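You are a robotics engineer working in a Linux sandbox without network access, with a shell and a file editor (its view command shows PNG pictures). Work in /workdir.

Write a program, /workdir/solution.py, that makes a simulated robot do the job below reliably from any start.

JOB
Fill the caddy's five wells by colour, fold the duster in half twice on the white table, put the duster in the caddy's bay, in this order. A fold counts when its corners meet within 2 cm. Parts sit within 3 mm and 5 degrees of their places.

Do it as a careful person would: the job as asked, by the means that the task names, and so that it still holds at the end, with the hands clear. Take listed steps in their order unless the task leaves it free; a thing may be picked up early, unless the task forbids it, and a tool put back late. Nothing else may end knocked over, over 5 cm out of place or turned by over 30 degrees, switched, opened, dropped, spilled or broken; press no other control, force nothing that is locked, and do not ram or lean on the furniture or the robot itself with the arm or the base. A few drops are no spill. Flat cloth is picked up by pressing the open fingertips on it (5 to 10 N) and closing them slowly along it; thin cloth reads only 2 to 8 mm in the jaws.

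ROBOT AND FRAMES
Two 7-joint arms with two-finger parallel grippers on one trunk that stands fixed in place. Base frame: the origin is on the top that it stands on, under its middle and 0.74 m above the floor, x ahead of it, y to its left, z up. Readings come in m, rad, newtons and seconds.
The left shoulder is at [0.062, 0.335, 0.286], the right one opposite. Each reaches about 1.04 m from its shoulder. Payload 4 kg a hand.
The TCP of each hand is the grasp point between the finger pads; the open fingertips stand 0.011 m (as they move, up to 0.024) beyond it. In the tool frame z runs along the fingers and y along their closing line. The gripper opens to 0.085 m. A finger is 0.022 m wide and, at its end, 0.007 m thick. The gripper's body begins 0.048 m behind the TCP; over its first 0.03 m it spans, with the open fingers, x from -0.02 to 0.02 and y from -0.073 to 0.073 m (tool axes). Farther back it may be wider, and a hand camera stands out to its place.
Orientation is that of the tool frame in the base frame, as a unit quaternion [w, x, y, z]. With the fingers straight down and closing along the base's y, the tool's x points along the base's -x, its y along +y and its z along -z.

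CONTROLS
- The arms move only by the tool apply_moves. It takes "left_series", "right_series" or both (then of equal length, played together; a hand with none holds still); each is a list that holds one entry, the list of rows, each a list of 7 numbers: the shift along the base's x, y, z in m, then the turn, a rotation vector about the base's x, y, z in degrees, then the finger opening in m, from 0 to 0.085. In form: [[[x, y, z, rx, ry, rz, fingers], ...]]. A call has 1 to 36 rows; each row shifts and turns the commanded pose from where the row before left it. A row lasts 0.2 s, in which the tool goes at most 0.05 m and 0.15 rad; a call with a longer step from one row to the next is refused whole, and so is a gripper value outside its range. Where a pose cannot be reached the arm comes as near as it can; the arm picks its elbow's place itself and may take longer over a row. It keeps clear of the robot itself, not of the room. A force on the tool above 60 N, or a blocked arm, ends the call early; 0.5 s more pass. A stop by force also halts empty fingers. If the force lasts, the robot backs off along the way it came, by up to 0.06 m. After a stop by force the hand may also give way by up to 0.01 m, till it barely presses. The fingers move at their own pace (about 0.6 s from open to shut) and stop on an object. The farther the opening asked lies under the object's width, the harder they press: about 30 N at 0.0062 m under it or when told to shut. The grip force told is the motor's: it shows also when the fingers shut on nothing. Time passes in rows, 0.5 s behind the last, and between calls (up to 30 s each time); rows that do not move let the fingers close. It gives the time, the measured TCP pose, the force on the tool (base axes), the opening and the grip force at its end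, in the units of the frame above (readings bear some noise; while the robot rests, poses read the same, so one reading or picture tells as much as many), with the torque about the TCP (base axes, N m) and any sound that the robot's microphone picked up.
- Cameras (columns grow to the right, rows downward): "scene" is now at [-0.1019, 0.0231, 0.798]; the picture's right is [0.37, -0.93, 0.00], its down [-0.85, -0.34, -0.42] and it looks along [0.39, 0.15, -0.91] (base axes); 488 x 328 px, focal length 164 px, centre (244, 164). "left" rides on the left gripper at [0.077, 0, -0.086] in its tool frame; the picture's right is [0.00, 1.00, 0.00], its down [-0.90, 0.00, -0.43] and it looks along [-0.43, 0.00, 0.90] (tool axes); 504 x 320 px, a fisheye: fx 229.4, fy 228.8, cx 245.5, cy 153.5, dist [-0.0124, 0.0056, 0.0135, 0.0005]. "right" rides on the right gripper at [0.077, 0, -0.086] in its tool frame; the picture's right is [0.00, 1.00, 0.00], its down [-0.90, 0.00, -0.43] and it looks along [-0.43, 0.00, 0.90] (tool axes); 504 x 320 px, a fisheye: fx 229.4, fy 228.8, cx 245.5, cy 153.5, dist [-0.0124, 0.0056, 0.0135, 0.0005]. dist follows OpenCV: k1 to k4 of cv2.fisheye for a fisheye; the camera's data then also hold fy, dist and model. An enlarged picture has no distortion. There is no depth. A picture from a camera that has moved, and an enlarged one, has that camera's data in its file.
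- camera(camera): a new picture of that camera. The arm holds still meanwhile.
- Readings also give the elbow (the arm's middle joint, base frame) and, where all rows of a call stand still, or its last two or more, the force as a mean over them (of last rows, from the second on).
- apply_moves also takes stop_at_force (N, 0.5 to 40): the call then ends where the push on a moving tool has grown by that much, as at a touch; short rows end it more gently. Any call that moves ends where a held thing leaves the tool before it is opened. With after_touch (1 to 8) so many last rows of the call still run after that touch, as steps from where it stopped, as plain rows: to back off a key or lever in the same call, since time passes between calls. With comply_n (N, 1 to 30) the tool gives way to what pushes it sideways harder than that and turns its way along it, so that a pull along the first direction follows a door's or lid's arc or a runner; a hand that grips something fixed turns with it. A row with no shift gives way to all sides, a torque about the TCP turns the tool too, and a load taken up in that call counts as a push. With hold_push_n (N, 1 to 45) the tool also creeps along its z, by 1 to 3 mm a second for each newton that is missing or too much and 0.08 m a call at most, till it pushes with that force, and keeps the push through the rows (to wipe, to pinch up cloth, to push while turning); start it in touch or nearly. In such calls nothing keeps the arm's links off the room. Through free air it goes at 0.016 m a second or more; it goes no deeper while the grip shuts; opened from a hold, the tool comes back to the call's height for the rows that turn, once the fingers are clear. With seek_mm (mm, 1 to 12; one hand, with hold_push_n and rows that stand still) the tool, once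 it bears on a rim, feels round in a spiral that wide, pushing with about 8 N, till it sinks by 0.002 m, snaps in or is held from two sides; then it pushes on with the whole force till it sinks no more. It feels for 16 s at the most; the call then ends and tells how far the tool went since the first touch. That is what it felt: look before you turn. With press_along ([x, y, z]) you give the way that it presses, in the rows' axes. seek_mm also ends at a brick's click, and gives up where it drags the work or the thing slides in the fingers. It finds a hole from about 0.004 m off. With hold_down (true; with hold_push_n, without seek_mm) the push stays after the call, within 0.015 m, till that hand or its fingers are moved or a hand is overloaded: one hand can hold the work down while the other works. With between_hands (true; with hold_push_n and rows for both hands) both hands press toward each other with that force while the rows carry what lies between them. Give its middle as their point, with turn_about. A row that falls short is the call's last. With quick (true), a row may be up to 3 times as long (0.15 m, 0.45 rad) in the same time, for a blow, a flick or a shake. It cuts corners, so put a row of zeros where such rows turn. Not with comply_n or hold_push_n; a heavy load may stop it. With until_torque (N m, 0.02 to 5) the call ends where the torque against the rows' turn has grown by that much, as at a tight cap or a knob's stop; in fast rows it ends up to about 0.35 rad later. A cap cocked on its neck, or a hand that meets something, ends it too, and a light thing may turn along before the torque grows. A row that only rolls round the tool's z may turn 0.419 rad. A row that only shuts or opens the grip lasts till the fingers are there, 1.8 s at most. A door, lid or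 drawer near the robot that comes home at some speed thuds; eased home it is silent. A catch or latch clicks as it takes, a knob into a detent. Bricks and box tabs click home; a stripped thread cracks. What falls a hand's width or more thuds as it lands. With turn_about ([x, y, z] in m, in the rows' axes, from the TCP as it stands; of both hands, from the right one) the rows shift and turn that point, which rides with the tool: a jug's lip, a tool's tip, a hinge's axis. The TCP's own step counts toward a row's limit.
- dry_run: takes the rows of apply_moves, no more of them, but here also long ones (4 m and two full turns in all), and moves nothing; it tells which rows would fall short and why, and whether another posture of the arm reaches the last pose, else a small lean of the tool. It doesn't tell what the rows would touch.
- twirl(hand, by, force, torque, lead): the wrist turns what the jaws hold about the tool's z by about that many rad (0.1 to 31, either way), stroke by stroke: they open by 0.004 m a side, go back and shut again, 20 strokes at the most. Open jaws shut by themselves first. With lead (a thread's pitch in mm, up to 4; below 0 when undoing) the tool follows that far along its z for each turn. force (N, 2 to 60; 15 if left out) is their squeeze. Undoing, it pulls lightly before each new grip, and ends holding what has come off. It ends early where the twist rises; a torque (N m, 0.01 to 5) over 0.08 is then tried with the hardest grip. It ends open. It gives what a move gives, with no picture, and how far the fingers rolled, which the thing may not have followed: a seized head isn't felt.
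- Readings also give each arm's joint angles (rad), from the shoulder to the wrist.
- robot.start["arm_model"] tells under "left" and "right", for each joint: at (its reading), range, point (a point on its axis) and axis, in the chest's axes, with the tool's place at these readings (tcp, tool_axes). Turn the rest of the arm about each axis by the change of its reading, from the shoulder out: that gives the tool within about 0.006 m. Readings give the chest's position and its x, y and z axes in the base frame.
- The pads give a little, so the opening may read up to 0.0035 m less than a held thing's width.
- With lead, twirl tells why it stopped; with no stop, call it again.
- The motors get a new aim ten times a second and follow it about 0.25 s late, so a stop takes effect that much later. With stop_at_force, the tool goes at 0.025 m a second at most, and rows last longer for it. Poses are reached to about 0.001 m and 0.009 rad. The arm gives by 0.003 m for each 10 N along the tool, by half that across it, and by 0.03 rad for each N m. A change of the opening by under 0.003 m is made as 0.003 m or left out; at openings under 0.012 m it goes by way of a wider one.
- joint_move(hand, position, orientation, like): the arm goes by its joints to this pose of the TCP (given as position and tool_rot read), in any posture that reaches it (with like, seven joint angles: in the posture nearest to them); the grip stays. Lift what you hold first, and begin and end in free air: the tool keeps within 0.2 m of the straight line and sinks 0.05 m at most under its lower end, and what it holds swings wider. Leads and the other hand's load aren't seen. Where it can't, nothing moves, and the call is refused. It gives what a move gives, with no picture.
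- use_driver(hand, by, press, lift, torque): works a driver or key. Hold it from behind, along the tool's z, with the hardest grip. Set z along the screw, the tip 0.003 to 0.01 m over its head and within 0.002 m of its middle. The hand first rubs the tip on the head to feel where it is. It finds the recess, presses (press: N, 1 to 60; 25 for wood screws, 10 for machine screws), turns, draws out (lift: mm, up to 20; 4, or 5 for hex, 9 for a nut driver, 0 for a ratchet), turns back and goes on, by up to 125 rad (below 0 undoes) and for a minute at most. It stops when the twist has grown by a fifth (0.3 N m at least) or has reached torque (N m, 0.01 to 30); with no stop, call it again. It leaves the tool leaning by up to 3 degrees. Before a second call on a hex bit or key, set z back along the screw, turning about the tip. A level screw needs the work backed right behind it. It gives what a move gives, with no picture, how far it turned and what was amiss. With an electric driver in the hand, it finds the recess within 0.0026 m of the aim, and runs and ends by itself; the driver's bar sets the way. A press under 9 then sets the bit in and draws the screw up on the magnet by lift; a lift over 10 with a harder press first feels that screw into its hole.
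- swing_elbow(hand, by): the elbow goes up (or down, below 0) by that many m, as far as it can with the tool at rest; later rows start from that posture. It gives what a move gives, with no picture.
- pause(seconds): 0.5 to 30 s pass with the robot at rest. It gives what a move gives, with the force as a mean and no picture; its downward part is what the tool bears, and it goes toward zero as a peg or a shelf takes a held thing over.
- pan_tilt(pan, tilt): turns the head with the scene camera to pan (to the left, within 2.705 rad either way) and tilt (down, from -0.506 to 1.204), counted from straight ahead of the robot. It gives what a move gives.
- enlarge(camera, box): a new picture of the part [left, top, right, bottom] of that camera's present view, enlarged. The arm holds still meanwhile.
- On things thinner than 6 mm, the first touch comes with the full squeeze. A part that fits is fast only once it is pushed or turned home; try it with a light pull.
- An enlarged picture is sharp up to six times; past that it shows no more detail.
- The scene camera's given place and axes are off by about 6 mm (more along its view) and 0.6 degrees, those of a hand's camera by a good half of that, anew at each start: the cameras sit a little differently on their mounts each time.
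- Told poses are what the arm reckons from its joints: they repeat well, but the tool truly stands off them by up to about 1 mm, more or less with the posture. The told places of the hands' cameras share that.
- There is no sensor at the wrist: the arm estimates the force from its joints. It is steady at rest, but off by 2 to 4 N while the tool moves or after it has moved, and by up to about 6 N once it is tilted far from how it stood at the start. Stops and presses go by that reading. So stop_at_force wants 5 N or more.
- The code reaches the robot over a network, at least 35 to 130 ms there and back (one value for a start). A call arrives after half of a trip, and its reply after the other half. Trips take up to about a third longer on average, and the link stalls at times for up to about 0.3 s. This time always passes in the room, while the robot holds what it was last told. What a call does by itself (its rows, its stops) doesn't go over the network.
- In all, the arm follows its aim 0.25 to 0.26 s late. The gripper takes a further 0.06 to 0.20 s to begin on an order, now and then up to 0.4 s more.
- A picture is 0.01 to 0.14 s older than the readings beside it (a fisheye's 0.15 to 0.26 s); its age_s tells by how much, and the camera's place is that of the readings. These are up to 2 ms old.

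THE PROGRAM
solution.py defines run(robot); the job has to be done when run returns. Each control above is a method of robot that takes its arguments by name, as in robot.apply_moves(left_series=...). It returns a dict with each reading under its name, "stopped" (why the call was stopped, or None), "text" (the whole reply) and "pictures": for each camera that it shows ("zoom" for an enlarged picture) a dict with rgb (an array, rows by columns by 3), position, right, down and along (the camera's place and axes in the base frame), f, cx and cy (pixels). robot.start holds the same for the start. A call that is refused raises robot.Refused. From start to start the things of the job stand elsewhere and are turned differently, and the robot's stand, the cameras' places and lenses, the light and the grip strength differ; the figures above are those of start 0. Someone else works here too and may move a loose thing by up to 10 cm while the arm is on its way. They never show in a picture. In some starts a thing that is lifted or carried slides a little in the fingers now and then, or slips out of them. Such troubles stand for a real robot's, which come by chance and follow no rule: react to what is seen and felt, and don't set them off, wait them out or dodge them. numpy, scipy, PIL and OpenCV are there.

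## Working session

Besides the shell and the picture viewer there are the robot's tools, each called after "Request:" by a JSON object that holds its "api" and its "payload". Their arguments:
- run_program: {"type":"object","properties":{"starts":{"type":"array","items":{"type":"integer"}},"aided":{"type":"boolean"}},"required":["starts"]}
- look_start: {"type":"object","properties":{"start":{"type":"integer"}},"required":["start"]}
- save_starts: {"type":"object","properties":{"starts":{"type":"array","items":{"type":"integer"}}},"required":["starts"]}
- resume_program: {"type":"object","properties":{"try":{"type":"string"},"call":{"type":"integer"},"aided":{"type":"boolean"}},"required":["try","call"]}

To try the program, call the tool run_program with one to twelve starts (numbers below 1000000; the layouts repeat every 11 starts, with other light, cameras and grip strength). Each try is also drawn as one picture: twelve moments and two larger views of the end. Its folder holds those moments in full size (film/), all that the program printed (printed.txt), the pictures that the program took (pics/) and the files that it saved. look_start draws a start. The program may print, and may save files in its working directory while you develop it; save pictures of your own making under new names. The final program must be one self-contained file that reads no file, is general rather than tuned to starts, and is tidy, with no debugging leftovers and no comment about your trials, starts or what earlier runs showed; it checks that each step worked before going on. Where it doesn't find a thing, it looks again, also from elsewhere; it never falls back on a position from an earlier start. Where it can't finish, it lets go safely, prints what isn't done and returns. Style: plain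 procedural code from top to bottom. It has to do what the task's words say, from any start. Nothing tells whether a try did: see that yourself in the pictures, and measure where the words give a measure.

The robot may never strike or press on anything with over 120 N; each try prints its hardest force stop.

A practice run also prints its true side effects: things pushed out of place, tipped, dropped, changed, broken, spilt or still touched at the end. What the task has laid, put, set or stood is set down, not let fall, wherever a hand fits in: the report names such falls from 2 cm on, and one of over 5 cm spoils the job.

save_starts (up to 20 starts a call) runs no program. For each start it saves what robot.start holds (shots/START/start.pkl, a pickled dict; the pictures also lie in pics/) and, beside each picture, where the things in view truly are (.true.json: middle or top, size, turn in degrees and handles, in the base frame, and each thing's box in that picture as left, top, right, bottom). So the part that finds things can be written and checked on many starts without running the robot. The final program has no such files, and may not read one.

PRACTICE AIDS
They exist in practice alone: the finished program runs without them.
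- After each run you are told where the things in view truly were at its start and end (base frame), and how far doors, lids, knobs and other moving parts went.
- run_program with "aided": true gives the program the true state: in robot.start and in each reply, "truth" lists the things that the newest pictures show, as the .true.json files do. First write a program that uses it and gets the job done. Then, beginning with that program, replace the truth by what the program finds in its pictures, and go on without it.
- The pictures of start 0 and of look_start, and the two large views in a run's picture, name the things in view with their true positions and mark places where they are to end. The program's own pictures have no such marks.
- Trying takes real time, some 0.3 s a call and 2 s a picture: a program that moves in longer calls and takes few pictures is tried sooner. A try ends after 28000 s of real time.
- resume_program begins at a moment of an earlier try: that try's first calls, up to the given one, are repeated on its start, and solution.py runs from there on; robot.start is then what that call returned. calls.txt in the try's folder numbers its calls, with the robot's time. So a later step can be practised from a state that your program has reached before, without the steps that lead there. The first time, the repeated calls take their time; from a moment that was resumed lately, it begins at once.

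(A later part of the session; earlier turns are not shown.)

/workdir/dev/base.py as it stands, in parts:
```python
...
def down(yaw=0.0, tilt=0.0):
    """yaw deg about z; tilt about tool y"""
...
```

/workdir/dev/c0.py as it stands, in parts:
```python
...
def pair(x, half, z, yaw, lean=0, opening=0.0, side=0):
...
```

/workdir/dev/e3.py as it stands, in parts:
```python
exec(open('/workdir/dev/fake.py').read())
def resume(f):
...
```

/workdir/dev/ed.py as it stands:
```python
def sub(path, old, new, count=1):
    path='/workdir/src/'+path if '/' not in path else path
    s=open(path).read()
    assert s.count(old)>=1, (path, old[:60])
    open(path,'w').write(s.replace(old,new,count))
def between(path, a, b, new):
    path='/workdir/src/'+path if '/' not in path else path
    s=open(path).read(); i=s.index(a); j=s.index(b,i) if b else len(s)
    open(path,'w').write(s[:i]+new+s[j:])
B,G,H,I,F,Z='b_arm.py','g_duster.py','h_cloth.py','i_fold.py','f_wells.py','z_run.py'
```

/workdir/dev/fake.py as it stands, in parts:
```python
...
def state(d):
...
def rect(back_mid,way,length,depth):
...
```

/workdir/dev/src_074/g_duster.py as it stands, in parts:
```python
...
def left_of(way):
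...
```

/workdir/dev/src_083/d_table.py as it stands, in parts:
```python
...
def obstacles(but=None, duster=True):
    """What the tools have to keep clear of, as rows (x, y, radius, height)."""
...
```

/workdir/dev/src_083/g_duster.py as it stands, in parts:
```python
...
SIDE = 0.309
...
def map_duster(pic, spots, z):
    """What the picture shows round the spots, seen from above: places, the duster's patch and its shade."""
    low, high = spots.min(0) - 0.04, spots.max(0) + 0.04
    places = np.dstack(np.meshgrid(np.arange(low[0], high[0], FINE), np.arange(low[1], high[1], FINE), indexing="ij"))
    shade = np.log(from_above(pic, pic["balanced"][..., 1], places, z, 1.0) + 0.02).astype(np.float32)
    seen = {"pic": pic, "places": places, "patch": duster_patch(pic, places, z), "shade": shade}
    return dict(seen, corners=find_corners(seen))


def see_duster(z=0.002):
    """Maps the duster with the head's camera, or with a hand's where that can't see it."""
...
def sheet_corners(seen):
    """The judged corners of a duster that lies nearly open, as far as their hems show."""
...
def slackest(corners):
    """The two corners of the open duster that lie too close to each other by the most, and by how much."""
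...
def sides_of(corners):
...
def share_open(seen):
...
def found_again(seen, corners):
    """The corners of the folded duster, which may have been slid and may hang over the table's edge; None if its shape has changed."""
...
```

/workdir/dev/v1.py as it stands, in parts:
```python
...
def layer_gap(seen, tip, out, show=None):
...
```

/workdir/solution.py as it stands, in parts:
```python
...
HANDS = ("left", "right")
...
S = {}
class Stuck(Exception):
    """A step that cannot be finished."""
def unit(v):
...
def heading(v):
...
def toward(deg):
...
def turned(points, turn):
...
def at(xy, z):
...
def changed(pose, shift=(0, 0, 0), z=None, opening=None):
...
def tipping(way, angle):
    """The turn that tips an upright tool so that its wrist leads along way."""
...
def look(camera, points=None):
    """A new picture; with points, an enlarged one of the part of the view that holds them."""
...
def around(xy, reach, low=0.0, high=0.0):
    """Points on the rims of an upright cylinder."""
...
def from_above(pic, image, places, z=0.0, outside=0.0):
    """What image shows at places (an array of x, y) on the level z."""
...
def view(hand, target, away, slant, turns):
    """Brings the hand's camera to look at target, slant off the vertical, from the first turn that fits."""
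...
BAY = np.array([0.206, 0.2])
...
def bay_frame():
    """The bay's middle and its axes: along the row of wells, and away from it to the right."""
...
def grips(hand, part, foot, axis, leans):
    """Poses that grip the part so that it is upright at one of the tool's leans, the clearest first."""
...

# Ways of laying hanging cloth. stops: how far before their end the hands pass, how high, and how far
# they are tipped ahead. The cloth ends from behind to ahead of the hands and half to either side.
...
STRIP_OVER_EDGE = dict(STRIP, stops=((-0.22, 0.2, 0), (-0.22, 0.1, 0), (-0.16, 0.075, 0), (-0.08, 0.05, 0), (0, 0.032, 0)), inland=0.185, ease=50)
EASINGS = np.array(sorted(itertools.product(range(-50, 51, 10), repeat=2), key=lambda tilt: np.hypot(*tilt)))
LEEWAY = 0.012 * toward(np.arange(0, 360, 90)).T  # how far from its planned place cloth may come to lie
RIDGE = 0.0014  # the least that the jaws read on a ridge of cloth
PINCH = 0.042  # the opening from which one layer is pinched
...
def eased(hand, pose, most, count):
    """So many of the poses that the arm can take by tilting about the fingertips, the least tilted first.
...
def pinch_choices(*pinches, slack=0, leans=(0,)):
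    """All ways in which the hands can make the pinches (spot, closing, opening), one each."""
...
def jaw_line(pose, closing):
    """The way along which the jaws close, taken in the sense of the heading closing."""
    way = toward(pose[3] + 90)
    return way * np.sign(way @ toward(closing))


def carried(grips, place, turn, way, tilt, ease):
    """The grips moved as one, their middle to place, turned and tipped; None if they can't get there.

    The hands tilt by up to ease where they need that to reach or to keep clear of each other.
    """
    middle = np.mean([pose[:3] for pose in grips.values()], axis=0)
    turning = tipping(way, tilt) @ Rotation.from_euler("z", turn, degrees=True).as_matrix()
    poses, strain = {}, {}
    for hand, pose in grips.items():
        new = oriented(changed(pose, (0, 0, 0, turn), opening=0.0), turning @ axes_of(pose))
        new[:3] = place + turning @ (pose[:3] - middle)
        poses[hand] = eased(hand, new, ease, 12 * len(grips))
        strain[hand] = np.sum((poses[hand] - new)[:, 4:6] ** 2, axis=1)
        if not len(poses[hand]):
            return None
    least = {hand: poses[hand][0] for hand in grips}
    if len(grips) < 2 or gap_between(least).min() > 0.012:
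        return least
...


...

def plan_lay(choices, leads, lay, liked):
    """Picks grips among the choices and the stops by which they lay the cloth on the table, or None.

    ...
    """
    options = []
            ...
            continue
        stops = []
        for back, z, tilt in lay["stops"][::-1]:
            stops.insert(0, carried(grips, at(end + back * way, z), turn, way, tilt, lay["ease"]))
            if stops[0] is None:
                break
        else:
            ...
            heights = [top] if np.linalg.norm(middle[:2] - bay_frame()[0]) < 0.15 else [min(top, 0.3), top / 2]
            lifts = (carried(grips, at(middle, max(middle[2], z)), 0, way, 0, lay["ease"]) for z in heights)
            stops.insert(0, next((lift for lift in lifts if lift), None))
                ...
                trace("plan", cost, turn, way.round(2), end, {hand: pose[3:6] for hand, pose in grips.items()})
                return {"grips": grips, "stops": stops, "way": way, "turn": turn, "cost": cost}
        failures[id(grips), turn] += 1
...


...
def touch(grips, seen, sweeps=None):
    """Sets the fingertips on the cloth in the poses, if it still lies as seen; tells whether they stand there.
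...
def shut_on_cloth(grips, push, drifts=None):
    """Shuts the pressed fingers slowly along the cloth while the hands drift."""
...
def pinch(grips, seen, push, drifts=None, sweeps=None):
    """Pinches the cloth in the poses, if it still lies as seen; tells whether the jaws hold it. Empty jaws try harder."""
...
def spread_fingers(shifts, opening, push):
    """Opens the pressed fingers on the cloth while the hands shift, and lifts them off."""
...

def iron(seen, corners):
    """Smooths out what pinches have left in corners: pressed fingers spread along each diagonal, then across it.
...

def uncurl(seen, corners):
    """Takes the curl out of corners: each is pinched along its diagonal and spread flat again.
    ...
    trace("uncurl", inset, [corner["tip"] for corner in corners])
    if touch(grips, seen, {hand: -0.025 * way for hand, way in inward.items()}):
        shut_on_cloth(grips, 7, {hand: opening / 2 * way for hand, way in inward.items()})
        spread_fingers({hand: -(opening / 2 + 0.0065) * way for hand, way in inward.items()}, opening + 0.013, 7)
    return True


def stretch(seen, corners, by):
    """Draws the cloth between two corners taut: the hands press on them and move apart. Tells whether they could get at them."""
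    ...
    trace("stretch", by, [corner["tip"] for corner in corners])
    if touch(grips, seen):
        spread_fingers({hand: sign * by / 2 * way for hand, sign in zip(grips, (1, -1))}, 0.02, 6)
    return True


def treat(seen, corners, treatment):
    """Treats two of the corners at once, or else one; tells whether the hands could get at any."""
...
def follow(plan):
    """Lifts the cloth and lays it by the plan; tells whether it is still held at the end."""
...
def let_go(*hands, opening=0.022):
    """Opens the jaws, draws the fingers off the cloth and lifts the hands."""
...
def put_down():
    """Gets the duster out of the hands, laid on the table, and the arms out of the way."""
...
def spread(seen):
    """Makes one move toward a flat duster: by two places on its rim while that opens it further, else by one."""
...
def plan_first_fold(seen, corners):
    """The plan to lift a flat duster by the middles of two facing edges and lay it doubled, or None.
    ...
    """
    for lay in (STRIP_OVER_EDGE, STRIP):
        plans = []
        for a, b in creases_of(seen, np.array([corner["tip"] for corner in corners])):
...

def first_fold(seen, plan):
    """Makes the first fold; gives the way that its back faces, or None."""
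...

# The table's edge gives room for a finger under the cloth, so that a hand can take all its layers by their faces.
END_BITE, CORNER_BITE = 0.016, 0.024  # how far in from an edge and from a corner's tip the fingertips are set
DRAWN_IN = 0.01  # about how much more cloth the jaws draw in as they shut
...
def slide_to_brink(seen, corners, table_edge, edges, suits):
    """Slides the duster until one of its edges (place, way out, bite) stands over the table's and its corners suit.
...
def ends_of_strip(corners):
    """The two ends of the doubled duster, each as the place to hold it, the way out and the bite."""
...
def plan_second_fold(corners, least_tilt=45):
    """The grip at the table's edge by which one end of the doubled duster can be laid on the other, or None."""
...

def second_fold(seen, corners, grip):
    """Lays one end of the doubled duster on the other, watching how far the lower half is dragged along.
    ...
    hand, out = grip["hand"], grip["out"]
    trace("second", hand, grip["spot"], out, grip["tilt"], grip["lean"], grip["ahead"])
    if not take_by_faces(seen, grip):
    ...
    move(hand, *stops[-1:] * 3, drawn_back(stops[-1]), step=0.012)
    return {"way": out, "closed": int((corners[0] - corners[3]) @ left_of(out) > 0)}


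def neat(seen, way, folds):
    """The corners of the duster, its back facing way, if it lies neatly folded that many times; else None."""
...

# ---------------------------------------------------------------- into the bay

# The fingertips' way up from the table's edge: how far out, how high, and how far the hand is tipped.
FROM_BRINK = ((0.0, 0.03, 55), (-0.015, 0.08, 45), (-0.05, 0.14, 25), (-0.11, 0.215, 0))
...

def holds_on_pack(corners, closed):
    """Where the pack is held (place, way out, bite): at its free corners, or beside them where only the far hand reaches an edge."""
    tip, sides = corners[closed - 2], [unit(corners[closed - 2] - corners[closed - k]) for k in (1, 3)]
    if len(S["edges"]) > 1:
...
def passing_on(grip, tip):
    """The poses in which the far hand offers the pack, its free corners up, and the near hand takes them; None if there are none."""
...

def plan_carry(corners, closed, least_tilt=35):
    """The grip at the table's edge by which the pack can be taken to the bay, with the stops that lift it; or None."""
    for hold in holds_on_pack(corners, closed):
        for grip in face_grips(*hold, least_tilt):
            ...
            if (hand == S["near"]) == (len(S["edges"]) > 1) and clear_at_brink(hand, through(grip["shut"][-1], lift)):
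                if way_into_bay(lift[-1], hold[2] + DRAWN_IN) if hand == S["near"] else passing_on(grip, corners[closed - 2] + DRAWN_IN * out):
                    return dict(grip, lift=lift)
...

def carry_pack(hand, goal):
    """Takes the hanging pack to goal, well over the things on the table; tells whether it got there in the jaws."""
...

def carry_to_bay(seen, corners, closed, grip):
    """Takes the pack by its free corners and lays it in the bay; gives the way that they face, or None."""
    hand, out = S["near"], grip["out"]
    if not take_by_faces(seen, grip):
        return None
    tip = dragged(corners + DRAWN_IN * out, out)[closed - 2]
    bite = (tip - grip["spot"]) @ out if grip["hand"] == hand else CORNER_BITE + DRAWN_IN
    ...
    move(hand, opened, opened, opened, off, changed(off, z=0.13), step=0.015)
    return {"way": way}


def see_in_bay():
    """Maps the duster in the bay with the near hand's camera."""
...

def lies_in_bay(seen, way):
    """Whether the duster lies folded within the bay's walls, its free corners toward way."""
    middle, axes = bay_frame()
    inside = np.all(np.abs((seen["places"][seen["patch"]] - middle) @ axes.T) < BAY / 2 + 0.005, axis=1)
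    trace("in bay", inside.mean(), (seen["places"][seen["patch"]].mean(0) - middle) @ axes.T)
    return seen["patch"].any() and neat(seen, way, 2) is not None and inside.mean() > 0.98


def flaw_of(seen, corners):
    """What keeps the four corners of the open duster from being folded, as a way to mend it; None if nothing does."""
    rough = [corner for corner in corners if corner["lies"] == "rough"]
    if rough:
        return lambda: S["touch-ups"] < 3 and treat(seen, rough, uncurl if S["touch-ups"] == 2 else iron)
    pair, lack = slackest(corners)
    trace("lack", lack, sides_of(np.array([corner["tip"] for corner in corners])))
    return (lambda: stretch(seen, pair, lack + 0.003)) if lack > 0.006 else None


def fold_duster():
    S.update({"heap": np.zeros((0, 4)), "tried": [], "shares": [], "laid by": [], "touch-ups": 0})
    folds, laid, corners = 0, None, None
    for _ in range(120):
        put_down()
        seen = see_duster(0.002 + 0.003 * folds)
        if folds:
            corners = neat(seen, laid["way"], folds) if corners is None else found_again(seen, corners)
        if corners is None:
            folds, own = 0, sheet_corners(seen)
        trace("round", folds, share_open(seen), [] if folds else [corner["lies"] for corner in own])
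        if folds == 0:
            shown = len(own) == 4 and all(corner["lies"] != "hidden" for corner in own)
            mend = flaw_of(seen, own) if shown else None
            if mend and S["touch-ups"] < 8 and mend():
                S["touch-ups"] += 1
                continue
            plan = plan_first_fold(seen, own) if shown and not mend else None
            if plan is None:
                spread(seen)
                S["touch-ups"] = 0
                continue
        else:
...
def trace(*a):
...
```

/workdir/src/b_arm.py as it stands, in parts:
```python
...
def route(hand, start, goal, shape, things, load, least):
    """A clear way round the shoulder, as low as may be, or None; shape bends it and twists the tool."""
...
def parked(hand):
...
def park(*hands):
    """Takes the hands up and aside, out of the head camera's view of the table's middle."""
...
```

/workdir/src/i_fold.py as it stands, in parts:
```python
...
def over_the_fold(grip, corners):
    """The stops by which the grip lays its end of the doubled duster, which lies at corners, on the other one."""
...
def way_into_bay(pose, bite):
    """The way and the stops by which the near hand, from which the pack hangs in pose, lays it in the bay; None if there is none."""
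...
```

```bash
cd /workdir && grep -h REFUSED runs/0[6-8]*/log.txt | cut -c1-200 | sed 's/^\[[^]]*\]//' | sort | uniq -c | sort -rn | head -5; cat > /tmp/e5.py <<'EOF'
exec(open('/workdir/dev/ed.py').read())
# lays without tilt, with swing
between(H, '# Ways of laying hanging cloth.', 'EASINGS =', '''# Ways of laying hanging cloth. stops: how far before their end the hands pass, and how high. The cloth
# ends from behind to ahead of the hands and half to either side. With inland, it first hangs over the
# table's edge and the hands end that far from it. With swing, it is then drawn round by that angle.
KITE = dict(stops=((-0.37, 0.44), (-0.35, 0.4), (0, 0.05)), behind=0.38, ahead=0.03, half=0.07, overhang=-0.06, ease=45)
SHEET = dict(stops=((-0.317, 0.337), (-0.312, 0.307), (-0.265, 0.27), (-0.16, 0.165), (-0.06, 0.072), (0, 0.046)),
             behind=0.272, ahead=0.038, half=0.155, overhang=0.1, ease=30)
FLAPPING = dict(SHEET, stops=((-0.325, 0.385), (-0.322, 0.335), (-0.26, 0.28)) + SHEET["stops"][3:], behind=0.294, ahead=0.04, ease=40)
OVER_EDGE = dict(SHEET, stops=((-0.355, 0.36), (-0.355, 0.19), (-0.275, 0.17), (-0.17, 0.1), (-0.09, 0.065), (0, 0.046)),
                 ease=50, inland=0.297)
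STRIP = dict(stops=((-0.2, 0.2), (-0.19, 0.175), (-0.13, 0.145), (-0.07, 0.1), (-0.03, 0.05), (0, 0.032)),
             behind=0.15, ahead=0.01, half=0.155, overhang=0.05, ease=15)
STRIP_OVER_EDGE = dict(STRIP, stops=((-0.22, 0.2), (-0.22, 0.1), (-0.16, 0.075), (-0.08, 0.05), (0, 0.032)), inland=0.185, ease=50)
STRIP_SWUNG = dict(STRIP_OVER_EDGE, swing=90)
''')
sub(H, '''LEEWAY = 0.012 * toward(np.arange(0, 360, 90)).T  # how far from its planned place cloth may come to lie
''', '')
sub(H, '''def carried(grips, place, turn, way, tilt, ease):
    """The grips moved as one, their middle to place, turned and tipped; None if they can't get there.
''', '''def carried(grips, place, turn, ease):
    """The grips moved as one, their middle to place, and turned; None if they can't get there.
''')
between(H, '    turning = tipping(way, tilt) @', '        poses[hand] = eased(hand, new, ease', '''    poses, strain = {}, {}
    for hand, pose in grips.items():
        new = changed(pose, (0, 0, 0, turn), opening=0.0)
        new[:3] = place + at(turned((pose[:3] - middle)[:2], turn), pose[2] - middle[2])
''')
sub(H, '''def plan_lay(choices''', '''def course_of(lay, end, way):
    """The places by which the hands' middle passes, each with how far the cloth is swung about the hand farthest ahead."""
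    side = np.sign(left_of(way)[0])
    pivot = end + 0.14 * side * left_of(way)
    return ([(at(end + back * way, z), 0) for back, z in lay["stops"]]
            + [(at(pivot + turned(end - pivot, swing), lay["stops"][-1][1]), swing) for swing in side * np.arange(15, lay.get("swing", 0) + 1, 15)])


def plan_lay(choices''')
sub(H, '''        stops = []
        for back, z, tilt in lay["stops"][::-1]:
            stops.insert(0, carried(grips, at(end + back * way, z), turn, way, tilt, lay["ease"]))
''', '''        stops, course = [], course_of(lay, end, way)
        for place, swing in course[::-1]:
            stops.insert(0, carried(grips, place, turn + swing, lay["ease"]))
''')
sub(H, 'max(middle[2], z)), 0, way, 0, lay["ease"])', 'max(middle[2], z)), 0, lay["ease"])')
sub(H, '''"way": way, "turn": turn, "cost": cost}''', '''"way": turned(way, course[-1][1]), "turn": turn + course[-1][1], "cost": cost}''')
sub(I, '''    for lay in (STRIP_OVER_EDGE, STRIP):
''', '''    for lay in (STRIP_SWUNG, STRIP_OVER_EDGE, STRIP)[0 if S["wall"] else 1:]:
''')
between(H, 'def iron(', 'def uncurl(', '''def stroke(seen, corners, inset, turn, shift):
    """Opens pressed fingers at corners, turned off their diagonals, while the hands go outward by shift to inset from the tips.

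    Tells whether the hands could get at the corners.
    """
    spots = [(corner["tip"] + inset * corner["inward"], heading(corner["inward"]) + turn, 0.08) for corner in corners]
    choices = pinch_choices(*spots, slack=20) or pinch_choices(*spots, slack=20, leans=(-20, 20))
    if not choices:
        return False
    ends = min(choices, key=effort)
    shifts = {hand: -shift * corner["inward"] for hand, corner in zip(ends, corners)}
    trace("iron", [corner["tip"] for corner in corners], inset)
    if not touch({hand: changed(pose, -shifts[hand], opening=0.004) for hand, pose in ends.items()}, seen):
        return False
    spread_fingers(shifts, 0.08, 10)
    return True


def iron(seen, corners):
    """Smooths out what pinches have left in corners, along each diagonal and then across it; tells whether the hands could get at them."""
    along = stroke(seen, corners, 0.03, 0, 0.036)
    if along:
        stroke(None, corners, 0.036, 90, 0.0)
    return along


''')
sub(H, '''    if touch(grips, seen, {hand: -0.025 * way for hand, way in inward.items()}):
        shut_on_cloth(grips, 7, {hand: opening / 2 * way for hand, way in inward.items()})
        spread_fingers({hand: -(opening / 2 + 0.0065) * way for hand, way in inward.items()}, opening + 0.013, 7)
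    return True
''', '''    if not touch(grips, seen, {hand: -0.025 * way for hand, way in inward.items()}):
        return False
    shut_on_cloth(grips, 7, {hand: opening / 2 * way for hand, way in inward.items()})
    spread_fingers({hand: -(opening / 2 + 0.0065) * way for hand, way in inward.items()}, opening + 0.013, 7)
    return True
''')
sub(H, '''    if touch(grips, seen):
        spread_fingers({hand: sign * by / 2 * way for hand, sign in zip(grips, (1, -1))}, 0.02, 6)
    return True
''', '''    if touch(grips, seen):
        spread_fingers({hand: sign * by / 2 * way for hand, sign in zip(grips, (1, -1))}, 0.02, 6)
    return True
''')
# verifier
sub(G, '''    seen = {"pic": pic, "places": places, "patch"''', '''    seen = {"pic": pic, "level": z, "places": places, "patch"''')
open('/workdir/src/g_duster.py','a').write('''def layer_gap(seen, corner):
    """How far apart the tips of the layers look at the pack's free corner. The top layer's ends where a hem or a crease begins."""
    places, patch, out = seen["places"], seen["patch"], -corner["inward"]
    red, green = (from_above(seen["pic"], seen["pic"]["balanced"][..., k], places, seen["level"]) + 0.002 for k in (0, 1))
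    tint, smooth = ndimage.gaussian_filter(green / red, 0.6), ndimage.gaussian_gradient_magnitude(np.log(red + 0.02), 1.2) < 0.05
    inner = patch & (np.linalg.norm(places - corner["tip"] + 0.075 * out, axis=2) < 0.02)
    if not inner.any():
        return np.inf
    labels, _ = ndimage.label(ndimage.binary_opening(patch & smooth & (tint > np.median(tint[patch]) - 0.04)))
    top, cloth = places[labels == 1 + np.argmax(np.bincount(labels[inner], minlength=2)[1:])], places[patch]
    tips = [top[np.argsort(top @ out)[-3:]].mean(0) + 0.007 * out] + [cloth[np.argmax(cloth @ turned(out, turn))] for turn in (-32, 32)]
    return cdist(tips, tips).max()


def corner_gap(seen, corner):
    """The gap between the layers' tips as a hand's camera sees it aslant from outside, so that standing up counts too."""
    tip, z = corner["tip"], seen["level"]
    middle = tip + 0.025 * corner["inward"]
    for off, hand in itertools.product((180, 150, 210, 120, 240), sorted(HANDS, key=lambda hand: np.linalg.norm(S["shoulder"][hand][:2] - tip))):
        if view(hand, at(tip, z), 0.22, 30, [heading(corner["inward"]) + off - heading(tip - S["shoulder"][hand][:2])]):
            seen = map_duster(look(hand, around(middle, 0.075, z, z)), around(middle, 0.02)[:, :2], z)
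            break
    gap = layer_gap(seen, corner)
    trace("gap", gap, hand, off, tip, corner["inward"])
    return gap


''')
sub(I, '''# ---------------------------------------------------------------- into the bay
''', '''def corners_meet(seen, corners, tip):
    """Whether the free corners of the pack, at tip, lie close enough together, if need be after a stroke that presses them down."""
    corner = {"tip": tip, "inward": unit(corners.mean(0) - tip)}
    gap = corner_gap(seen, corner)
    if 0.014 < gap < 0.035 and any(stroke(None, [corner], inset, 0, 0.036) for inset in (0.034, 0.04, 0.046, 0.054)):
        gap = corner_gap(seen, corner)
    return gap < 0.018


# ---------------------------------------------------------------- into the bay
''')
between(I, 'def lies_in_bay(', None, '''def lies_in_bay(seen, way):
    """Whether the duster lies neatly folded within the bay's walls, its free corners toward way."""
    if not seen["patch"].any():
        return False
    (middle, axes), corners = bay_frame(), neat(seen, way, 2)
    inside = np.all(np.abs((seen["places"][seen["patch"]] - middle) @ axes.T) < BAY / 2 + 0.005, axis=1)
    trace("in bay", inside.mean(), (seen["places"][seen["patch"]].mean(0) - middle) @ axes.T)
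    return corners is not None and inside.mean() > 0.98 and corners_meet(seen, corners, corners[np.argmax(corners @ way)])


# ---------------------------------------------------------------- the duster from the heap to the bay

MOST_LOOKS = 120  # one for each move with the duster


def next_look(folds):
    """Clears the hands away and maps the duster, which has been folded that many times."""
    S["looks"] += 1
    if S["looks"] > MOST_LOOKS:
        raise Stuck("it did not come to lie neatly")
    put_down()
    seen = see_duster(0.002 + 0.003 * folds)
    trace("round", folds, share_open(seen), [] if folds else [corner["lies"] for corner in sheet_corners(seen)])
    return seen


def lay_flat():
    """Spreads the duster, smooths its corners and draws it square; gives how it was last seen and the plan for the first fold."""
    touch_ups = 0
    while True:
        seen = next_look(0)
        corners, mended = sheet_corners(seen), False
        if len(corners) == 4 and all(corner["lies"] != "hidden" for corner in corners):
            rough, (pair, lack) = [corner for corner in corners if corner["lies"] == "rough"], slackest(corners)
            trace("lack", lack, sides_of(np.array([corner["tip"] for corner in corners])))
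            if rough:
                mended = touch_ups < 3 and treat(seen, rough, uncurl if touch_ups == 2 else iron)
            elif lack > 0.006 and touch_ups < 8:
                mended = stretch(seen, pair, lack + 0.003)
            plan = None if mended or rough or lack > 0.009 else plan_first_fold(seen, corners)
            if plan:
                return seen, plan
        if not mended:
            spread(seen)
        touch_ups = touch_ups + 1 if mended else 0


def from_the_brink(seen, corners, folds, plan_grip, slide_there, use_grip):
    """Slides the folded duster to the table's edge until a grip can be planned, and uses that; gives its outcome, or None."""
    for _ in range(8):
        grip = plan_grip(corners)
        outcome = use_grip(seen, corners, grip) if grip else None
        if outcome is not None:
            return outcome
        corners = corners if grip else slide_there(seen, corners)
        if corners is None:
            return None
        seen = next_look(folds)
        corners = found_again(seen, corners)
        if corners is None:
            return None
    return None


def fold_and_stow():
    """Takes the duster from wherever it lies through both folds into the bay; tells whether it lies well there."""
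    seen, plan = lay_flat()
    trace("fold", 1)
    if not (pinch(plan["grips"], seen, 7) and follow(plan)):
        return False
    let_go(*HANDS)
    S["shares"] = []
    seen = next_look(1)
    strip = neat(seen, plan["way"], 1)
    if strip is None:
        return False

    laid = from_the_brink(seen, strip, 1, plan_second_fold, slide_strip, second_fold)
    if laid is None:
        return False
    (back, closed), seen = laid, next_look(2)
    pack = neat(seen, back, 2)
    if pack is None or not corners_meet(seen, pack, pack[closed - 2]):
        return False

    seen = next_look(2)
    pack = found_again(seen, pack)
    if pack is None:
        return False
    way = from_the_brink(seen, np.roll(pack, -closed, axis=0), 2, plan_carry, slide_pack, carry_to_bay)
    if way is None:
        return False
    seen = see_in_bay()
    if lies_in_bay(seen, way):
        return True
    seen = see_in_bay()
    if seen["patch"].any():
        spread(seen)
    return False


def fold_duster():
    S.update({"heap": np.zeros((0, 4)), "tried": [], "shares": [], "laid by": [], "looks": 0})
    while not fold_and_stow():
        pass
    put_down()


''')
between(I, 'def first_fold(', "# The table's edge gives room", '')
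sub(I, '''    return {"way": out, "closed": int((corners[0] - corners[3]) @ left_of(out) > 0)}
''', '''    return out, int((corners[0] - corners[3]) @ left_of(out) > 0)
''')
sub(I, '''def second_fold(''', '''def slide_strip(seen, corners):
    return slide_to_brink(seen, corners, S["edges"][-1], ends_of_strip(corners), lambda tips: plan_second_fold(tips, 55))


def second_fold(''')
sub(I, '''    trace("second",''', '''    trace("fold", 2)
    trace("second",''')
sub(I, '''# The fingertips' way up from the table's edge''', '''# From here on the pack's corners begin with the closed one, so that the third is the free one.
# The fingertips' way up from the table's edge''')
sub(I, 'def holds_on_pack(corners, closed):', 'def holds_on_pack(corners):')
sub(I, 'tip, sides = corners[closed - 2], [unit(corners[closed - 2] - corners[closed - k]) for k in (1, 3)]', 'tip, sides = corners[2], [unit(corners[2] - corners[k]) for k in (3, 1)]')
sub(I, 'def plan_carry(corners, closed, least_tilt=35):', 'def plan_carry(corners, least_tilt=35):')
sub(I, 'for hold in holds_on_pack(corners, closed):', 'for hold in holds_on_pack(corners):')
sub(I, 'passing_on(grip, corners[closed - 2] + DRAWN_IN * out)', 'passing_on(grip, corners[2] + DRAWN_IN * out)')
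sub(I, '''def carry_pack(''', '''def slide_pack(seen, corners):
    return slide_to_brink(seen, corners, S["edges"][0], holds_on_pack(corners), lambda tips: plan_carry(tips, 45))


def carry_pack(''')
sub(I, 'def carry_to_bay(seen, corners, closed, grip):', 'def carry_to_bay(seen, corners, grip):')
sub(I, '''    hand, out = S["near"], grip["out"]
    if not take_by_faces''', '''    hand, out = S["near"], grip["out"]
    trace("fold", 3, grip["tilt"], grip["lean"])
    if not take_by_faces''')
sub(I, 'out, out)[closed - 2]', 'out, out)[2]')
sub(I, '''    return {"way": way}
''', '''    return way
''')
EOF
python3 /tmp/e5.py && tail -c 300 src/g_duster.py && ./build.sh && python3 -m pyflakes solution.py | head -20
```

```text
      1  REFUSED joint_move it found no way there; nothing moved
ing(corner["inward"]) + off - heading(tip - S["shoulder"][hand][:2])]):
            seen = map_duster(look(hand, around(middle, 0.075, z, z)), around(middle, 0.02)[:, :2], z)
            break
    gap = layer_gap(seen, corner)
    trace("gap", gap, hand, off, tip, corner["inward"])
    return gap
2907 solution.py
python3.13: No module named pyflakes
```

```bash
cd /workdir && cat > /tmp/e6.py <<'EOF'
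exec(open('/workdir/dev/ed.py').read())
sub(G, '''    return cdist(tips, tips).max()
''', '''    return cdist(tips, tips).max() if cdist(tips, [corner["tip"]]).min() < 0.025 else np.inf
''')
EOF
python3 /tmp/e6.py; cat > dev/q6.py <<'EOF'
exec(open('/workdir/dev/fake.py').read())
def creases_of(seen,tips):
    m=[{"spot":(a+b)/2,"inward":left_of(unit(b-a))} for a,b in zip(tips,np.roll(tips,-1,axis=0))]
    return sorted(zip(m,m[2:]),key=lambda pair: abs(pair[0]["inward"][0]))
def map_duster(*a): return {'level':0.005}
def layer_gap(*a): return 0.02
for d in sys.argv[1:]:
    state(d); print(d,S['edge'],S['wall'],bay_frame()[0])
    way=toward(S['edges'][0][1]); t0=time.time()
    sheet=rect(S['edges'][0][0]+0.335*way,way,SIDE,SIDE)
    for t in sheet:
        for h in HANDS: S['aim'][h]=parked(h)
        print(' iron',t,iron(None,[{'tip':t,'inward':unit(sheet.mean(0)-t)}]))
    for h in HANDS: S['aim'][h]=parked(h)
    plan=plan_first_fold(None,[{'tip':t} for t in sheet]); print(' fold1',plan and len(plan['stops']),round(time.time()-t0,1)); t0=time.time()
    if not plan: continue
    for s in plan['stops']: print({h[0]:np.r_[p[:3]*1000,p[3:6]].round().astype(int).tolist() for h,p in s.items()})
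    pinch(plan['grips'],None,7) if 0 else None
    for h in HANDS: S['aim'][h]=changed(plan['stops'][-1][h],z=0.1)
    park(*HANDS)
    mid=np.mean([p[:2] for p in plan['stops'][-1].values()],axis=0)
    strip=rect(mid+0.01*plan['way'],plan['way'],SIDE,SIDE/2)
    strip=slide_strip(None, strip); print(' slide',strip is not None,round(time.time()-t0,1)); t0=time.time()
    if strip is None: continue
    park(*HANDS)
    plan=plan_second_fold(strip); print(' fold2',plan['hand'],[p.round(3).tolist() for p in over_the_fold(plan,strip)[::4]],round(time.time()-t0,1)); t0=time.time()
    back,closed=second_fold(None,strip,plan); park(*HANDS)
    pack=rect(strip.mean(0),back,SIDE/2,SIDE/2)
    print('closed',closed,pack[closed-2]); corners_meet({'level':0.005},pack,pack[closed-2])
    for closed in (0,1):
        for h in HANDS: S['aim'][h]=parked(h)
        tips=slide_pack(None, np.roll(pack,-closed,axis=0)); print(' slide',tips is not None,round(time.time()-t0,1)); t0=time.time()
        if tips is None: continue
        plan=plan_carry(tips); print(plan['reach'][-1],plan['lift'][-1]); park(*HANDS)
        w=carry_to_bay(None,tips,plan); print(w,round(time.time()-t0,1))
    if w is not None:
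        mid,ax=bay_frame(); c=rect(mid+SIDE/4*ax[0],ax[0],SIDE/2,SIDE/2); corners_meet({'level':0.012},c,c[np.argmax(c@w)])
EOF
python3 dev/q6.py 083_start44 083_start45 083_start52 083_start41 083_start46 2>&1 | cut -c1-230
```

```text
083_start44 0.4400000000000003 False [0.272 0.524]
    iron [array([0.105, 0.155])] 0.03
    iron [array([0.105, 0.155])] 0.036
 iron [0.105 0.155] True
    iron [array([ 0.105, -0.154])] 0.03
    iron [array([ 0.105, -0.154])] 0.036
 iron [ 0.105 -0.154] True
    iron [array([ 0.414, -0.154])] 0.03
    iron [array([ 0.414, -0.154])] 0.036
 iron [ 0.414 -0.154] True
    iron [array([0.414, 0.154])] 0.03
    iron [array([0.414, 0.154])] 0.036
 iron [0.414 0.154] True
    plan 0.07173922560931023 0.0 [-1. -0.] [ 0.255 -0.   ] {'right': array([90., 10.,  0.]), 'left': array([-90.,  10.,   0.])}
    plan 0.11190481434092776 -90.0 [-1. -0.] [ 0.255 -0.   ] {'left': array([0., 0., 0.]), 'right': array([-0.,  0.,  0.])}
 fold1 6 0.3
{'l': [260, 136, 200, -90, 10, 0], 'r': [260, -136, 200, 90, 10, 0]}
{'l': [475, 136, 200, -90, 10, 0], 'r': [475, -136, 200, 90, 10, 0]}
{'l': [475, 136, 100, -90, 10, 0], 'r': [475, -136, 100, 90, 10, 0]}
{'l': [415, 136, 75, -90, 10, 0], 'r': [415, -136, 75, 90, 10, 0]}
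{'l': [335, 136, 50, -90, 10, 0], 'r': [335, -136, 50, 90, 10, 0]}
{'l': [255, 136, 32, -90, 10, 0], 'r': [255, -136, 32, 90, 10, 0]}
    slide right [ 0.322 -0.   ] [ 0.368 -0.367] 0.0
 slide True 0.4
 fold2 right [[0.38, -0.526, 0.035, 0.0, 0.0, 55.0, 0.0], [0.38, -0.367, 0.165, 0.0, 0.0, 0.0, 0.0], [0.38, -0.209, 0.035, 0.0, 0.0, -55.0, 0.0]] 0.1
    fold 2
    second right [ 0.38  -0.506] [ 0. -1.] 55 0 55
    taken 0.0035
closed 0 [ 0.445 -0.213]
    gap 0.02 right 180 [ 0.445 -0.213] [-0.707 -0.707]
    iron [array([ 0.445, -0.213])] 0.034
    gap 0.02 right 180 [ 0.445 -0.213] [-0.707 -0.707]
    slide right [ 0.368 -0.29 ] [ 0.373 -0.231] -20.0
 slide True 0.5
[  0.435  -0.199   0.043 -52.62   -8.537 -55.928   0.085] [  0.348  -0.236   0.238 -65.    -15.      0.      0.   ]
    fold 3 55 -15
    taken 0.0035
    bite 0.03399999999995189
    over the bay [0.697 0.717] 0.0035 [  0.327   0.588   0.043 -33.484 -10.545 -45.993   0.   ]
[0.697 0.717] 0.6
    slide right [ 0.368 -0.29 ] [ 0.373 -0.231] -110.0
 slide True 1.0
[  0.435  -0.199   0.043 -52.62   -8.537 -55.928   0.085] [  0.348  -0.236   0.238 -65.    -15.      0.      0.   ]
    fold 3 55 -15
    taken 0.0035
    bite 0.033999999999951944
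    over the bay [0.697 0.717] 0.0035 [  0.327   0.588   0.043 -33.484 -10.545 -45.993   0.   ]
[0.697 0.717] 0.6
    gap 0.02 left 180 [0.349 0.602] [-0.697 -0.717]
    iron [array([0.349, 0.602])] 0.046
    gap 0.02 left 180 [0.349 0.602] [-0.697 -0.717]
083_start45 0.4850000000000003 False [0.321 0.533]
    iron [array([0.15 , 0.155])] 0.03
    iron [array([0.15 , 0.155])] 0.036
 iron [0.15  0.155] True
    iron [array([ 0.15 , -0.154])] 0.03
    iron [array([ 0.15 , -0.154])] 0.036
 iron [ 0.15  -0.154] True
    iron [array([ 0.459, -0.154])] 0.03
    iron [array([ 0.459, -0.154])] 0.036
 iron [ 0.459 -0.154] True
    iron [array([0.459, 0.154])] 0.03
    iron [array([0.459, 0.154])] 0.036
 iron [0.459 0.154] True
    plan 0.07038616979211283 0.0 [-1. -0.] [ 0.3 -0. ] {'right': array([90.,  0.,  0.]), 'left': array([-90.,   0.,   0.])}
    plan 0.11043847043286234 -90.0 [-1. -0.] [ 0.3 -0. ] {'left': array([-0.,  0.,  0.]), 'right': array([-0.,  0.,  0.])}
 fold1 6 0.3
{'l': [305, 139, 200, -90, 0, 0], 'r': [305, -139, 200, 90, 0, 0]}
{'l': [520, 139, 200, -90, 0, 0], 'r': [520, -139, 200, 90, 0, 0]}
{'l': [520, 139, 100, -90, 0, 0], 'r': [520, -139, 100, 90, 0, 0]}
{'l': [460, 139, 75, -90, 0, 0], 'r': [460, -139, 75, 90, 0, 0]}
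{'l': [380, 139, 50, -90, 0, 0], 'r': [380, -139, 50, 90, 0, 0]}
{'l': [300, 139, 32, -90, 0, 0], 'r': [300, -139, 32, 90, 0, 0]}
    slide right [ 0.367 -0.   ] [ 0.363 -0.267] 0.0
 slide True 0.1
 fold2 right [[0.375, -0.426, 0.035, 0.0, -0.0, 55.0, 0.0], [0.375, -0.267, 0.165, 0.0, 0.0, 0.0, 0.0], [0.375, -0.109, 0.035, 0.0, 0.0, -55.0, 0.0]] 0.1
    fold 2
    second right [ 0.375 -0.406] [ 0. -1.] 55 0 55
    taken 0.0035
closed 0 [ 0.44  -0.113]
    gap 0.02 right 180 [ 0.44  -0.113] [-0.707 -0.707]
    iron [array([ 0.44 , -0.113])] 0.034
    gap 0.02 right 180 [ 0.44  -0.113] [-0.707 -0.707]
    slide right [ 0.363 -0.19 ] [ 0.418 -0.191] -20.0
 slide True 1.0
[  0.474  -0.162   0.04  -54.271 -10.545 -45.993   0.085] [  0.393  -0.196   0.238 -65.    -15.      0.      0.   ]
    fold 3 45 -15
    taken 0.0035
    bite 0.03399999999995188
    over the bay [0.704 0.71 ] 0.0035 [  0.376   0.598   0.043 -34.055 -10.545 -45.993   0.   ]
[0.704 0.71 ] 0.5
    slide right [ 0.363 -0.19 ] [ 0.418 -0.191] -110.0
 slide True 1.4
[  0.474  -0.162   0.04  -54.271 -10.545 -45.993   0.085] [  0.393  -0.196   0.238 -65.    -15.      0.      0.   ]
    fold 3 45 -15
    taken 0.0035
    bite 0.03399999999995188
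    over the bay [0.704 0.71 ] 0.0035 [  0.376   0.598   0.043 -34.055 -10.545 -45.993   0.   ]
[0.704 0.71 ] 0.5
    gap 0.02 left 180 [0.398 0.611] [-0.704 -0.71 ]
    iron [array([0.398, 0.611])] 0.046
    gap 0.02 left 180 [0.398 0.611] [-0.704 -0.71 ]
083_start52 0.6075000000000004 True [ 0.078 -0.573]
    iron [array([0.233, 0.115])] 0.03
    iron [array([0.233, 0.115])] 0.036
 iron [0.233 0.115] True
    iron [array([0.542, 0.115])] 0.03
    iron [array([0.542, 0.115])] 0.036
 iron [0.542 0.115] True
    iron [array([0.542, 0.424])] 0.03
    iron [array([0.542, 0.424])] 0.036
 iron [0.542 0.424] True
    iron [array([0.233, 0.424])] 0.03
    iron [array([0.233, 0.424])] 0.036
 iron [0.233 0.424] True
    plan 0.5690058464734096 -90.0 [ 0. -1.] [0.358 0.265] {'right': array([90.,  0.,  0.]), 'left': array([90.,  0.,  0.])}
    no plan 0 0
 fold1 12 0.3
{'l': [388, 409, 200, 90, 0, 0], 'r': [388, 130, 200, 90, 0, 0]}
{'l': [497, 485, 200, 0, 0, 0], 'r': [221, 474, 200, 0, 10, 30]}
{'l': [497, 485, 100, 0, 0, 0], 'r': [221, 474, 100, 0, 10, 30]}
{'l': [497, 425, 75, 0, 0, 0], 'r': [222, 417, 75, 0, 10, 20]}
{'l': [497, 345, 50, 0, 0, 0], 'r': [222, 341, 50, 0, 10, 10]}
{'l': [497, 265, 32, 0, 0, 0], 'r': [222, 265, 32, 0, 10, 0]}
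{'l': [497, 265, 32, 15, 0, 0], 'r': [228, 193, 32, 15, 0, 0]}
{'l': [497, 265, 32, 30, 0, 0], 'r': [255, 125, 32, 30, 0, 0]}
{'l': [497, 265, 32, 45, 0, 0], 'r': [300, 67, 32, 45, 0, 0]}
{'l': [497, 265, 32, 60, 0, 0], 'r': [358, 23, 32, 60, 0, 0]}
{'l': [497, 265, 32, 75, 0, 0], 'r': [425, -5, 32, 75, 0, 0]}
{'l': [498, 264, 32, 90, 0, 0], 'r': [498, -14, 32, 90, 0, 0]}
    slide left [0.43  0.125] [0.43  0.317] 0.0
 slide True 0.1
 fold2 left [[0.417, 0.476, 0.035, -0.0, 0.0, -55.0, 0.0], [0.417, 0.317, 0.165, -0.0, 0.0, 0.0, 0.0], [0.417, 0.159, 0.035, -0.0, 0.0, 55.0, 0.0]] 0.1
    fold 2
    second left [0.418 0.456] [0. 1.] 55 0 55
    taken 0.0035
closed 0 [0.353 0.163]
    gap 0.02 left 180 [0.353 0.163] [0.707 0.707]
    iron [array([0.353, 0.163])] 0.034
    gap 0.02 left 180 [0.353 0.163] [0.707 0.707]
    slide left [0.43 0.24] [0.433 0.395] -90.0
 slide True 0.1
[  0.408   0.441   0.043  -0.      0.    -55.      0.085] [ 0.408  0.346  0.239 -0.     0.     0.     0.   ]
    fold 3 55 0
    taken 0.0035
    bite 0.034
    pass (array([ 0.33 ,  0.017,  0.257, 90.   , 45.   ,  0.   ,  0.   ]), array([  0.33 ,  -0.025,   0.284, -90.   ,  15.   ,   0.   ,   0.   ]))
    passed 0.0035
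    over the bay [-0.709 -0.705] 0.0035 [  0.023  -0.637   0.043 -34.45   10.545  45.993   0.   ]
[-0.709 -0.705] 0.9
    slide left [0.43 0.24] [0.432 0.395] 90.0
 slide True 1.0
[  0.458   0.441   0.043  -0.      0.    -55.      0.085] [ 0.458  0.346  0.239 -0.     0.     0.     0.   ]
    fold 3 55 0
    taken 0.0035
    bite 0.034
    pass (array([  0.33 ,   0.017,   0.257, -90.   , -45.   ,  -0.   ,   0.   ]), array([  0.33 ,  -0.025,   0.284, -90.   ,  15.   ,   0.   ,   0.   ]))
    passed 0.0035
    over the bay [-0.709 -0.705] 0.0035 [  0.023  -0.637   0.043 -34.45   10.545  45.993   0.   ]
[-0.709 -0.705] 1.0
    gap 0.02 right 180 [ 0.001 -0.65 ] [0.709 0.705]
    iron [array([ 0.001, -0.65 ])] 0.046
    gap 0.02 right 180 [ 0.001 -0.65 ] [0.709 0.705]
083_start41 0.6000000000000004 True [ 0.077 -0.582]
    iron [array([0.226, 0.115])] 0.03
    iron [array([0.226, 0.115])] 0.036
 iron [0.226 0.115] True
    iron [array([0.535, 0.115])] 0.03
    iron [array([0.535, 0.115])] 0.036
 iron [0.535 0.115] True
    iron [array([0.535, 0.424])] 0.03
    iron [array([0.535, 0.424])] 0.036
 iron [0.535 0.424] True
    iron [array([0.226, 0.424])] 0.03
    iron [array([0.226, 0.424])] 0.036
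 iron [0.226 0.424] True
    plan 0.5699744280876731 -90.0 [ 0. -1.] [0.35  0.265] {'right': array([90.,  0.,  0.]), 'left': array([90.,  0.,  0.])}
    no plan 0 0
 fold1 12 0.3
{'l': [380, 409, 200, 90, 0, 0], 'r': [380, 130, 200, 90, 0, 0]}
{'l': [489, 485, 200, 0, 0, 0], 'r': [214, 474, 200, 0, 10, 30]}
{'l': [489, 485, 100, 0, 0, 0], 'r': [214, 474, 100, 0, 10, 30]}
{'l': [489, 425, 75, 0, 0, 0], 'r': [214, 417, 75, 0, 10, 20]}
{'l': [489, 345, 50, 0, 0, 0], 'r': [214, 341, 50, 0, 10, 10]}
{'l': [489, 265, 32, 0, 0, 0], 'r': [214, 265, 32, 0, 10, 0]}
{'l': [490, 265, 32, 15, 0, 0], 'r': [220, 193, 32, 15, 0, 0]}
{'l': [490, 265, 32, 30, 0, 0], 'r': [248, 125, 32, 30, 0, 0]}
{'l': [490, 265, 32, 45, 0, 0], 'r': [292, 67, 32, 45, 0, 0]}
{'l': [490, 265, 32, 60, 0, 0], 'r': [350, 23, 32, 60, 0, 0]}
{'l': [490, 265, 32, 75, 0, 0], 'r': [418, -5, 32, 75, 0, 0]}
{'l': [490, 264, 32, 90, 0, 0], 'r': [490, -14, 32, 90, 0, 0]}
    slide left [0.423 0.125] [0.422 0.317] 0.0
 slide True 0.1
 fold2 left [[0.41, 0.476, 0.035, -0.0, 0.0, -55.0, 0.0], [0.41, 0.317, 0.165, -0.0, 0.0, 0.0, 0.0], [0.41, 0.159, 0.035, -0.0, 0.0, 55.0, 0.0]] 0.1
    fold 2
    second left [0.41  0.456] [0. 1.] 55 0 55
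    taken 0.0035
closed 0 [0.345 0.163]
    gap 0.02 left 180 [0.345 0.163] [0.707 0.707]
    iron [array([0.345, 0.163])] 0.034
    gap 0.02 left 180 [0.345 0.163] [0.707 0.707]
    slide left [0.422 0.24 ] [0.425 0.395] -90.0
 slide True 0.1
[  0.4     0.441   0.043   0.      0.    -55.      0.085] [0.4   0.346 0.239 0.    0.    0.    0.   ]
    fold 3 55 0
    taken 0.0035
    bite 0.034
    pass (array([ 0.33 ,  0.017,  0.257, 90.   , 45.   ,  0.   ,  0.   ]), array([  0.33 ,  -0.025,   0.284, -90.   ,  15.   ,   0.   ,   0.   ]))
    passed 0.0035
    over the bay [-0.698 -0.716] 0.0035 [  0.022  -0.647   0.043 -33.574  10.545  45.993   0.   ]
[-0.698 -0.716] 0.9
    slide left [0.422 0.24 ] [0.425 0.395] 90.0
 slide True 1.0
[  0.45    0.441   0.043  -0.      0.    -55.      0.085] [ 0.45   0.346  0.239 -0.     0.     0.     0.   ]
    fold 3 55 0
    taken 0.0035
    bite 0.034
    pass (array([  0.33 ,   0.017,   0.257, -90.   , -45.   ,   0.   ,   0.   ]), array([  0.33 ,  -0.025,   0.284, -90.   ,  15.   ,   0.   ,   0.   ]))
    passed 0.0035
    over the bay [-0.698 -0.716] 0.0035 [  0.022  -0.647   0.043 -33.574  10.545  45.993   0.   ]
[-0.698 -0.716] 0.9
    gap 0.02 right 180 [ 0.001 -0.66 ] [0.698 0.716]
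    iron [array([ 0.001, -0.66 ])] 0.046
    gap 0.02 right 180 [ 0.001 -0.66 ] [0.698 0.716]
083_start46 0.6000000000000004 True [ 0.076 -0.579]
    iron [array([0.226, 0.115])] 0.03
    iron [array([0.226, 0.115])] 0.036
 iron [0.226 0.115] True
    iron [array([0.535, 0.115])] 0.03
    iron [array([0.535, 0.115])] 0.036
 iron [0.535 0.115] True
    iron [array([0.535, 0.424])] 0.03
    iron [array([0.535, 0.424])] 0.036
 iron [0.535 0.424] True
    iron [array([0.226, 0.424])] 0.03
    iron [array([0.226, 0.424])] 0.036
 iron [0.226 0.424] True
    plan 0.5699684923809107 -90.0 [ 0. -1.] [0.35  0.265] {'right': array([90.,  0.,  0.]), 'left': array([90.,  0.,  0.])}
    no plan 0 0
 fold1 12 0.3
{'l': [380, 409, 200, 90, 0, 0], 'r': [380, 130, 200, 90, 0, 0]}
{'l': [489, 485, 200, 0, 0, 0], 'r': [214, 474, 200, 0, 10, 30]}
{'l': [489, 485, 100, 0, 0, 0], 'r': [214, 474, 100, 0, 10, 30]}
{'l': [489, 425, 75, 0, 0, 0], 'r': [214, 417, 75, 0, 10, 20]}
{'l': [489, 345, 50, 0, 0, 0], 'r': [214, 341, 50, 0, 10, 10]}
{'l': [489, 265, 32, 0, 0, 0], 'r': [214, 265, 32, 0, 10, 0]}
{'l': [490, 265, 32, 15, 0, 0], 'r': [220, 193, 32, 15, 0, 0]}
{'l': [490, 265, 32, 30, 0, 0], 'r': [248, 125, 32, 30, 0, 0]}
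{'l': [490, 265, 32, 45, 0, 0], 'r': [292, 67, 32, 45, 0, 0]}
{'l': [490, 265, 32, 60, 0, 0], 'r': [350, 23, 32, 60, 0, 0]}
{'l': [490, 265, 32, 75, 0, 0], 'r': [418, -5, 32, 75, 0, 0]}
{'l': [490, 264, 32, 90, 0, 0], 'r': [490, -14, 32, 90, 0, 0]}
    slide left [0.423 0.125] [0.422 0.317] 0.0
 slide True 0.1
 fold2 left [[0.404, 0.475, 0.034, 12.38, -8.537, -55.928, 0.0], [0.404, 0.317, 0.164, -0.0, -15.0, 0.0, 0.0], [0.404, 0.16, 0.034, -12.38, -8.537, 55.928, 0.0]] 0.1
    fold 2
    second left [0.41  0.456] [0. 1.] 55 -15 55
    taken 0.0035
closed 0 [0.345 0.163]
    gap 0.02 left 180 [0.345 0.163] [0.707 0.707]
    iron [array([0.345, 0.163])] 0.034
    gap 0.02 left 180 [0.345 0.163] [0.707 0.707]
    slide left [0.422 0.24 ] [0.425 0.395] -90.0
 slide True 0.1
[  0.4     0.441   0.043   0.      0.    -55.      0.085] [0.4   0.346 0.239 0.    0.    0.    0.   ]
    fold 3 55 0
    taken 0.0035
    bite 0.034
    pass (array([ 0.33 ,  0.017,  0.257, 90.   , 45.   ,  0.   ,  0.   ]), array([  0.33 ,  -0.025,   0.284, -90.   ,  15.   ,   0.   ,   0.   ]))
    passed 0.0035
None 1.0
    slide left [0.422 0.24 ] [0.425 0.395] 90.0
 slide True 1.1
[  0.45    0.441   0.043   0.      0.    -55.      0.085] [0.45  0.346 0.239 0.    0.    0.    0.   ]
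    fold 3 55 0
    taken 0.0035
    bite 0.034
    pass (array([  0.33 ,   0.017,   0.257, -90.   , -45.   ,  -0.   ,   0.   ]), array([  0.33 ,  -0.025,   0.284, -90.   ,  15.   ,   0.   ,   0.   ]))
    passed 0.0035
None 1.0
```

```bash
cd /workdir && cat > /tmp/q7.py <<'EOF'
exec(open('/workdir/dev/fake.py').read())
import glob
for d in ['083_start46','083_start41','083_start43','083_start52']+[os.path.basename(x) for x in glob.glob('/workdir/runs/07[24]_*')]:
    try: state(d)
    except Exception as e: continue
    if not S['wall']: continue
    hand=S['near']; S['aim'][hand]=np.array([0.33,-0.025,0.284,-90,15,0,0.])
    way,stops=way_into_bay(S['aim'][hand],0.034)
    things = obstacles(duster=False); things[:, 2] += 0.07 * (things[:, 3] < 0.5)
    res=[]
    for shape in itertools.product((0,-0.14,-0.07,0.07,0.14),(0,-0.14,-0.07,0.07,0.14),(0,-50,50)):
        p=route(hand,S['aim'][hand],stops[0],shape,things,0.215,0.24)
        if p is not None: res.append((shape,round(p[:,2].max(),2)))
    print(d,S['leaflet'],stops[0],len(res),res[:4])
EOF
python3 /tmp/q7.py
```

```text
083_start46 [  0.405  -0.343 192.48 ] [  0.158  -0.506   0.244 -45.222  15.     -0.      0.   ] 0 []
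083_start41 [  0.394  -0.437 189.668] [  0.157  -0.509   0.244 -44.303  15.      0.      0.   ] 2 [((-0.14, -0.14, 0), np.float64(0.49)), ((-0.14, -0.14, -50), np.float64(0.49))]
083_start43 [  0.392  -0.473 190.012] [  0.158  -0.5     0.244 -45.065  15.      0.      0.   ] 4 [((-0.14, -0.14, 0), np.float64(0.48)), ((-0.14, -0.14, -50), np.float64(0.48)), ((-0.14, -0.07, 0), np.float64(0.49)), ((-0.14, -0.07, -50), np.float64(0.49))]
083_start52 [  0.393  -0.447 189.235] [  0.16   -0.501   0.244 -45.179  15.      0.      0.   ] 4 [((-0.14, -0.14, 0), np.float64(0.49)), ((-0.14, -0.14, -50), np.float64(0.49)), ((-0.14, -0.07, 0), np.float64(0.49)), ((-0.14, -0.07, -50), np.float64(0.49))]
072_start13 [  0.42   -0.353 188.353] [  0.158  -0.499   0.244 -45.414  15.      0.      0.   ] 17 [((-0.14, 0, 0), np.float64(0.48)), ((-0.14, 0, -50), np.float64(0.48)), ((-0.14, 0, 50), np.float64(0.48)), ((-0.14, -0.14, 0), np.float64(0.48))]
072_start19 [  0.393  -0.445 189.954] [  0.159  -0.505   0.244 -45.116  15.     -0.      0.   ] 4 [((-0.14, -0.14, 0), np.float64(0.49)), ((-0.14, -0.14, -50), np.float64(0.49)), ((-0.14, -0.07, 0), np.float64(0.5)), ((-0.14, -0.07, -50), np.float64(0.5))]
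```

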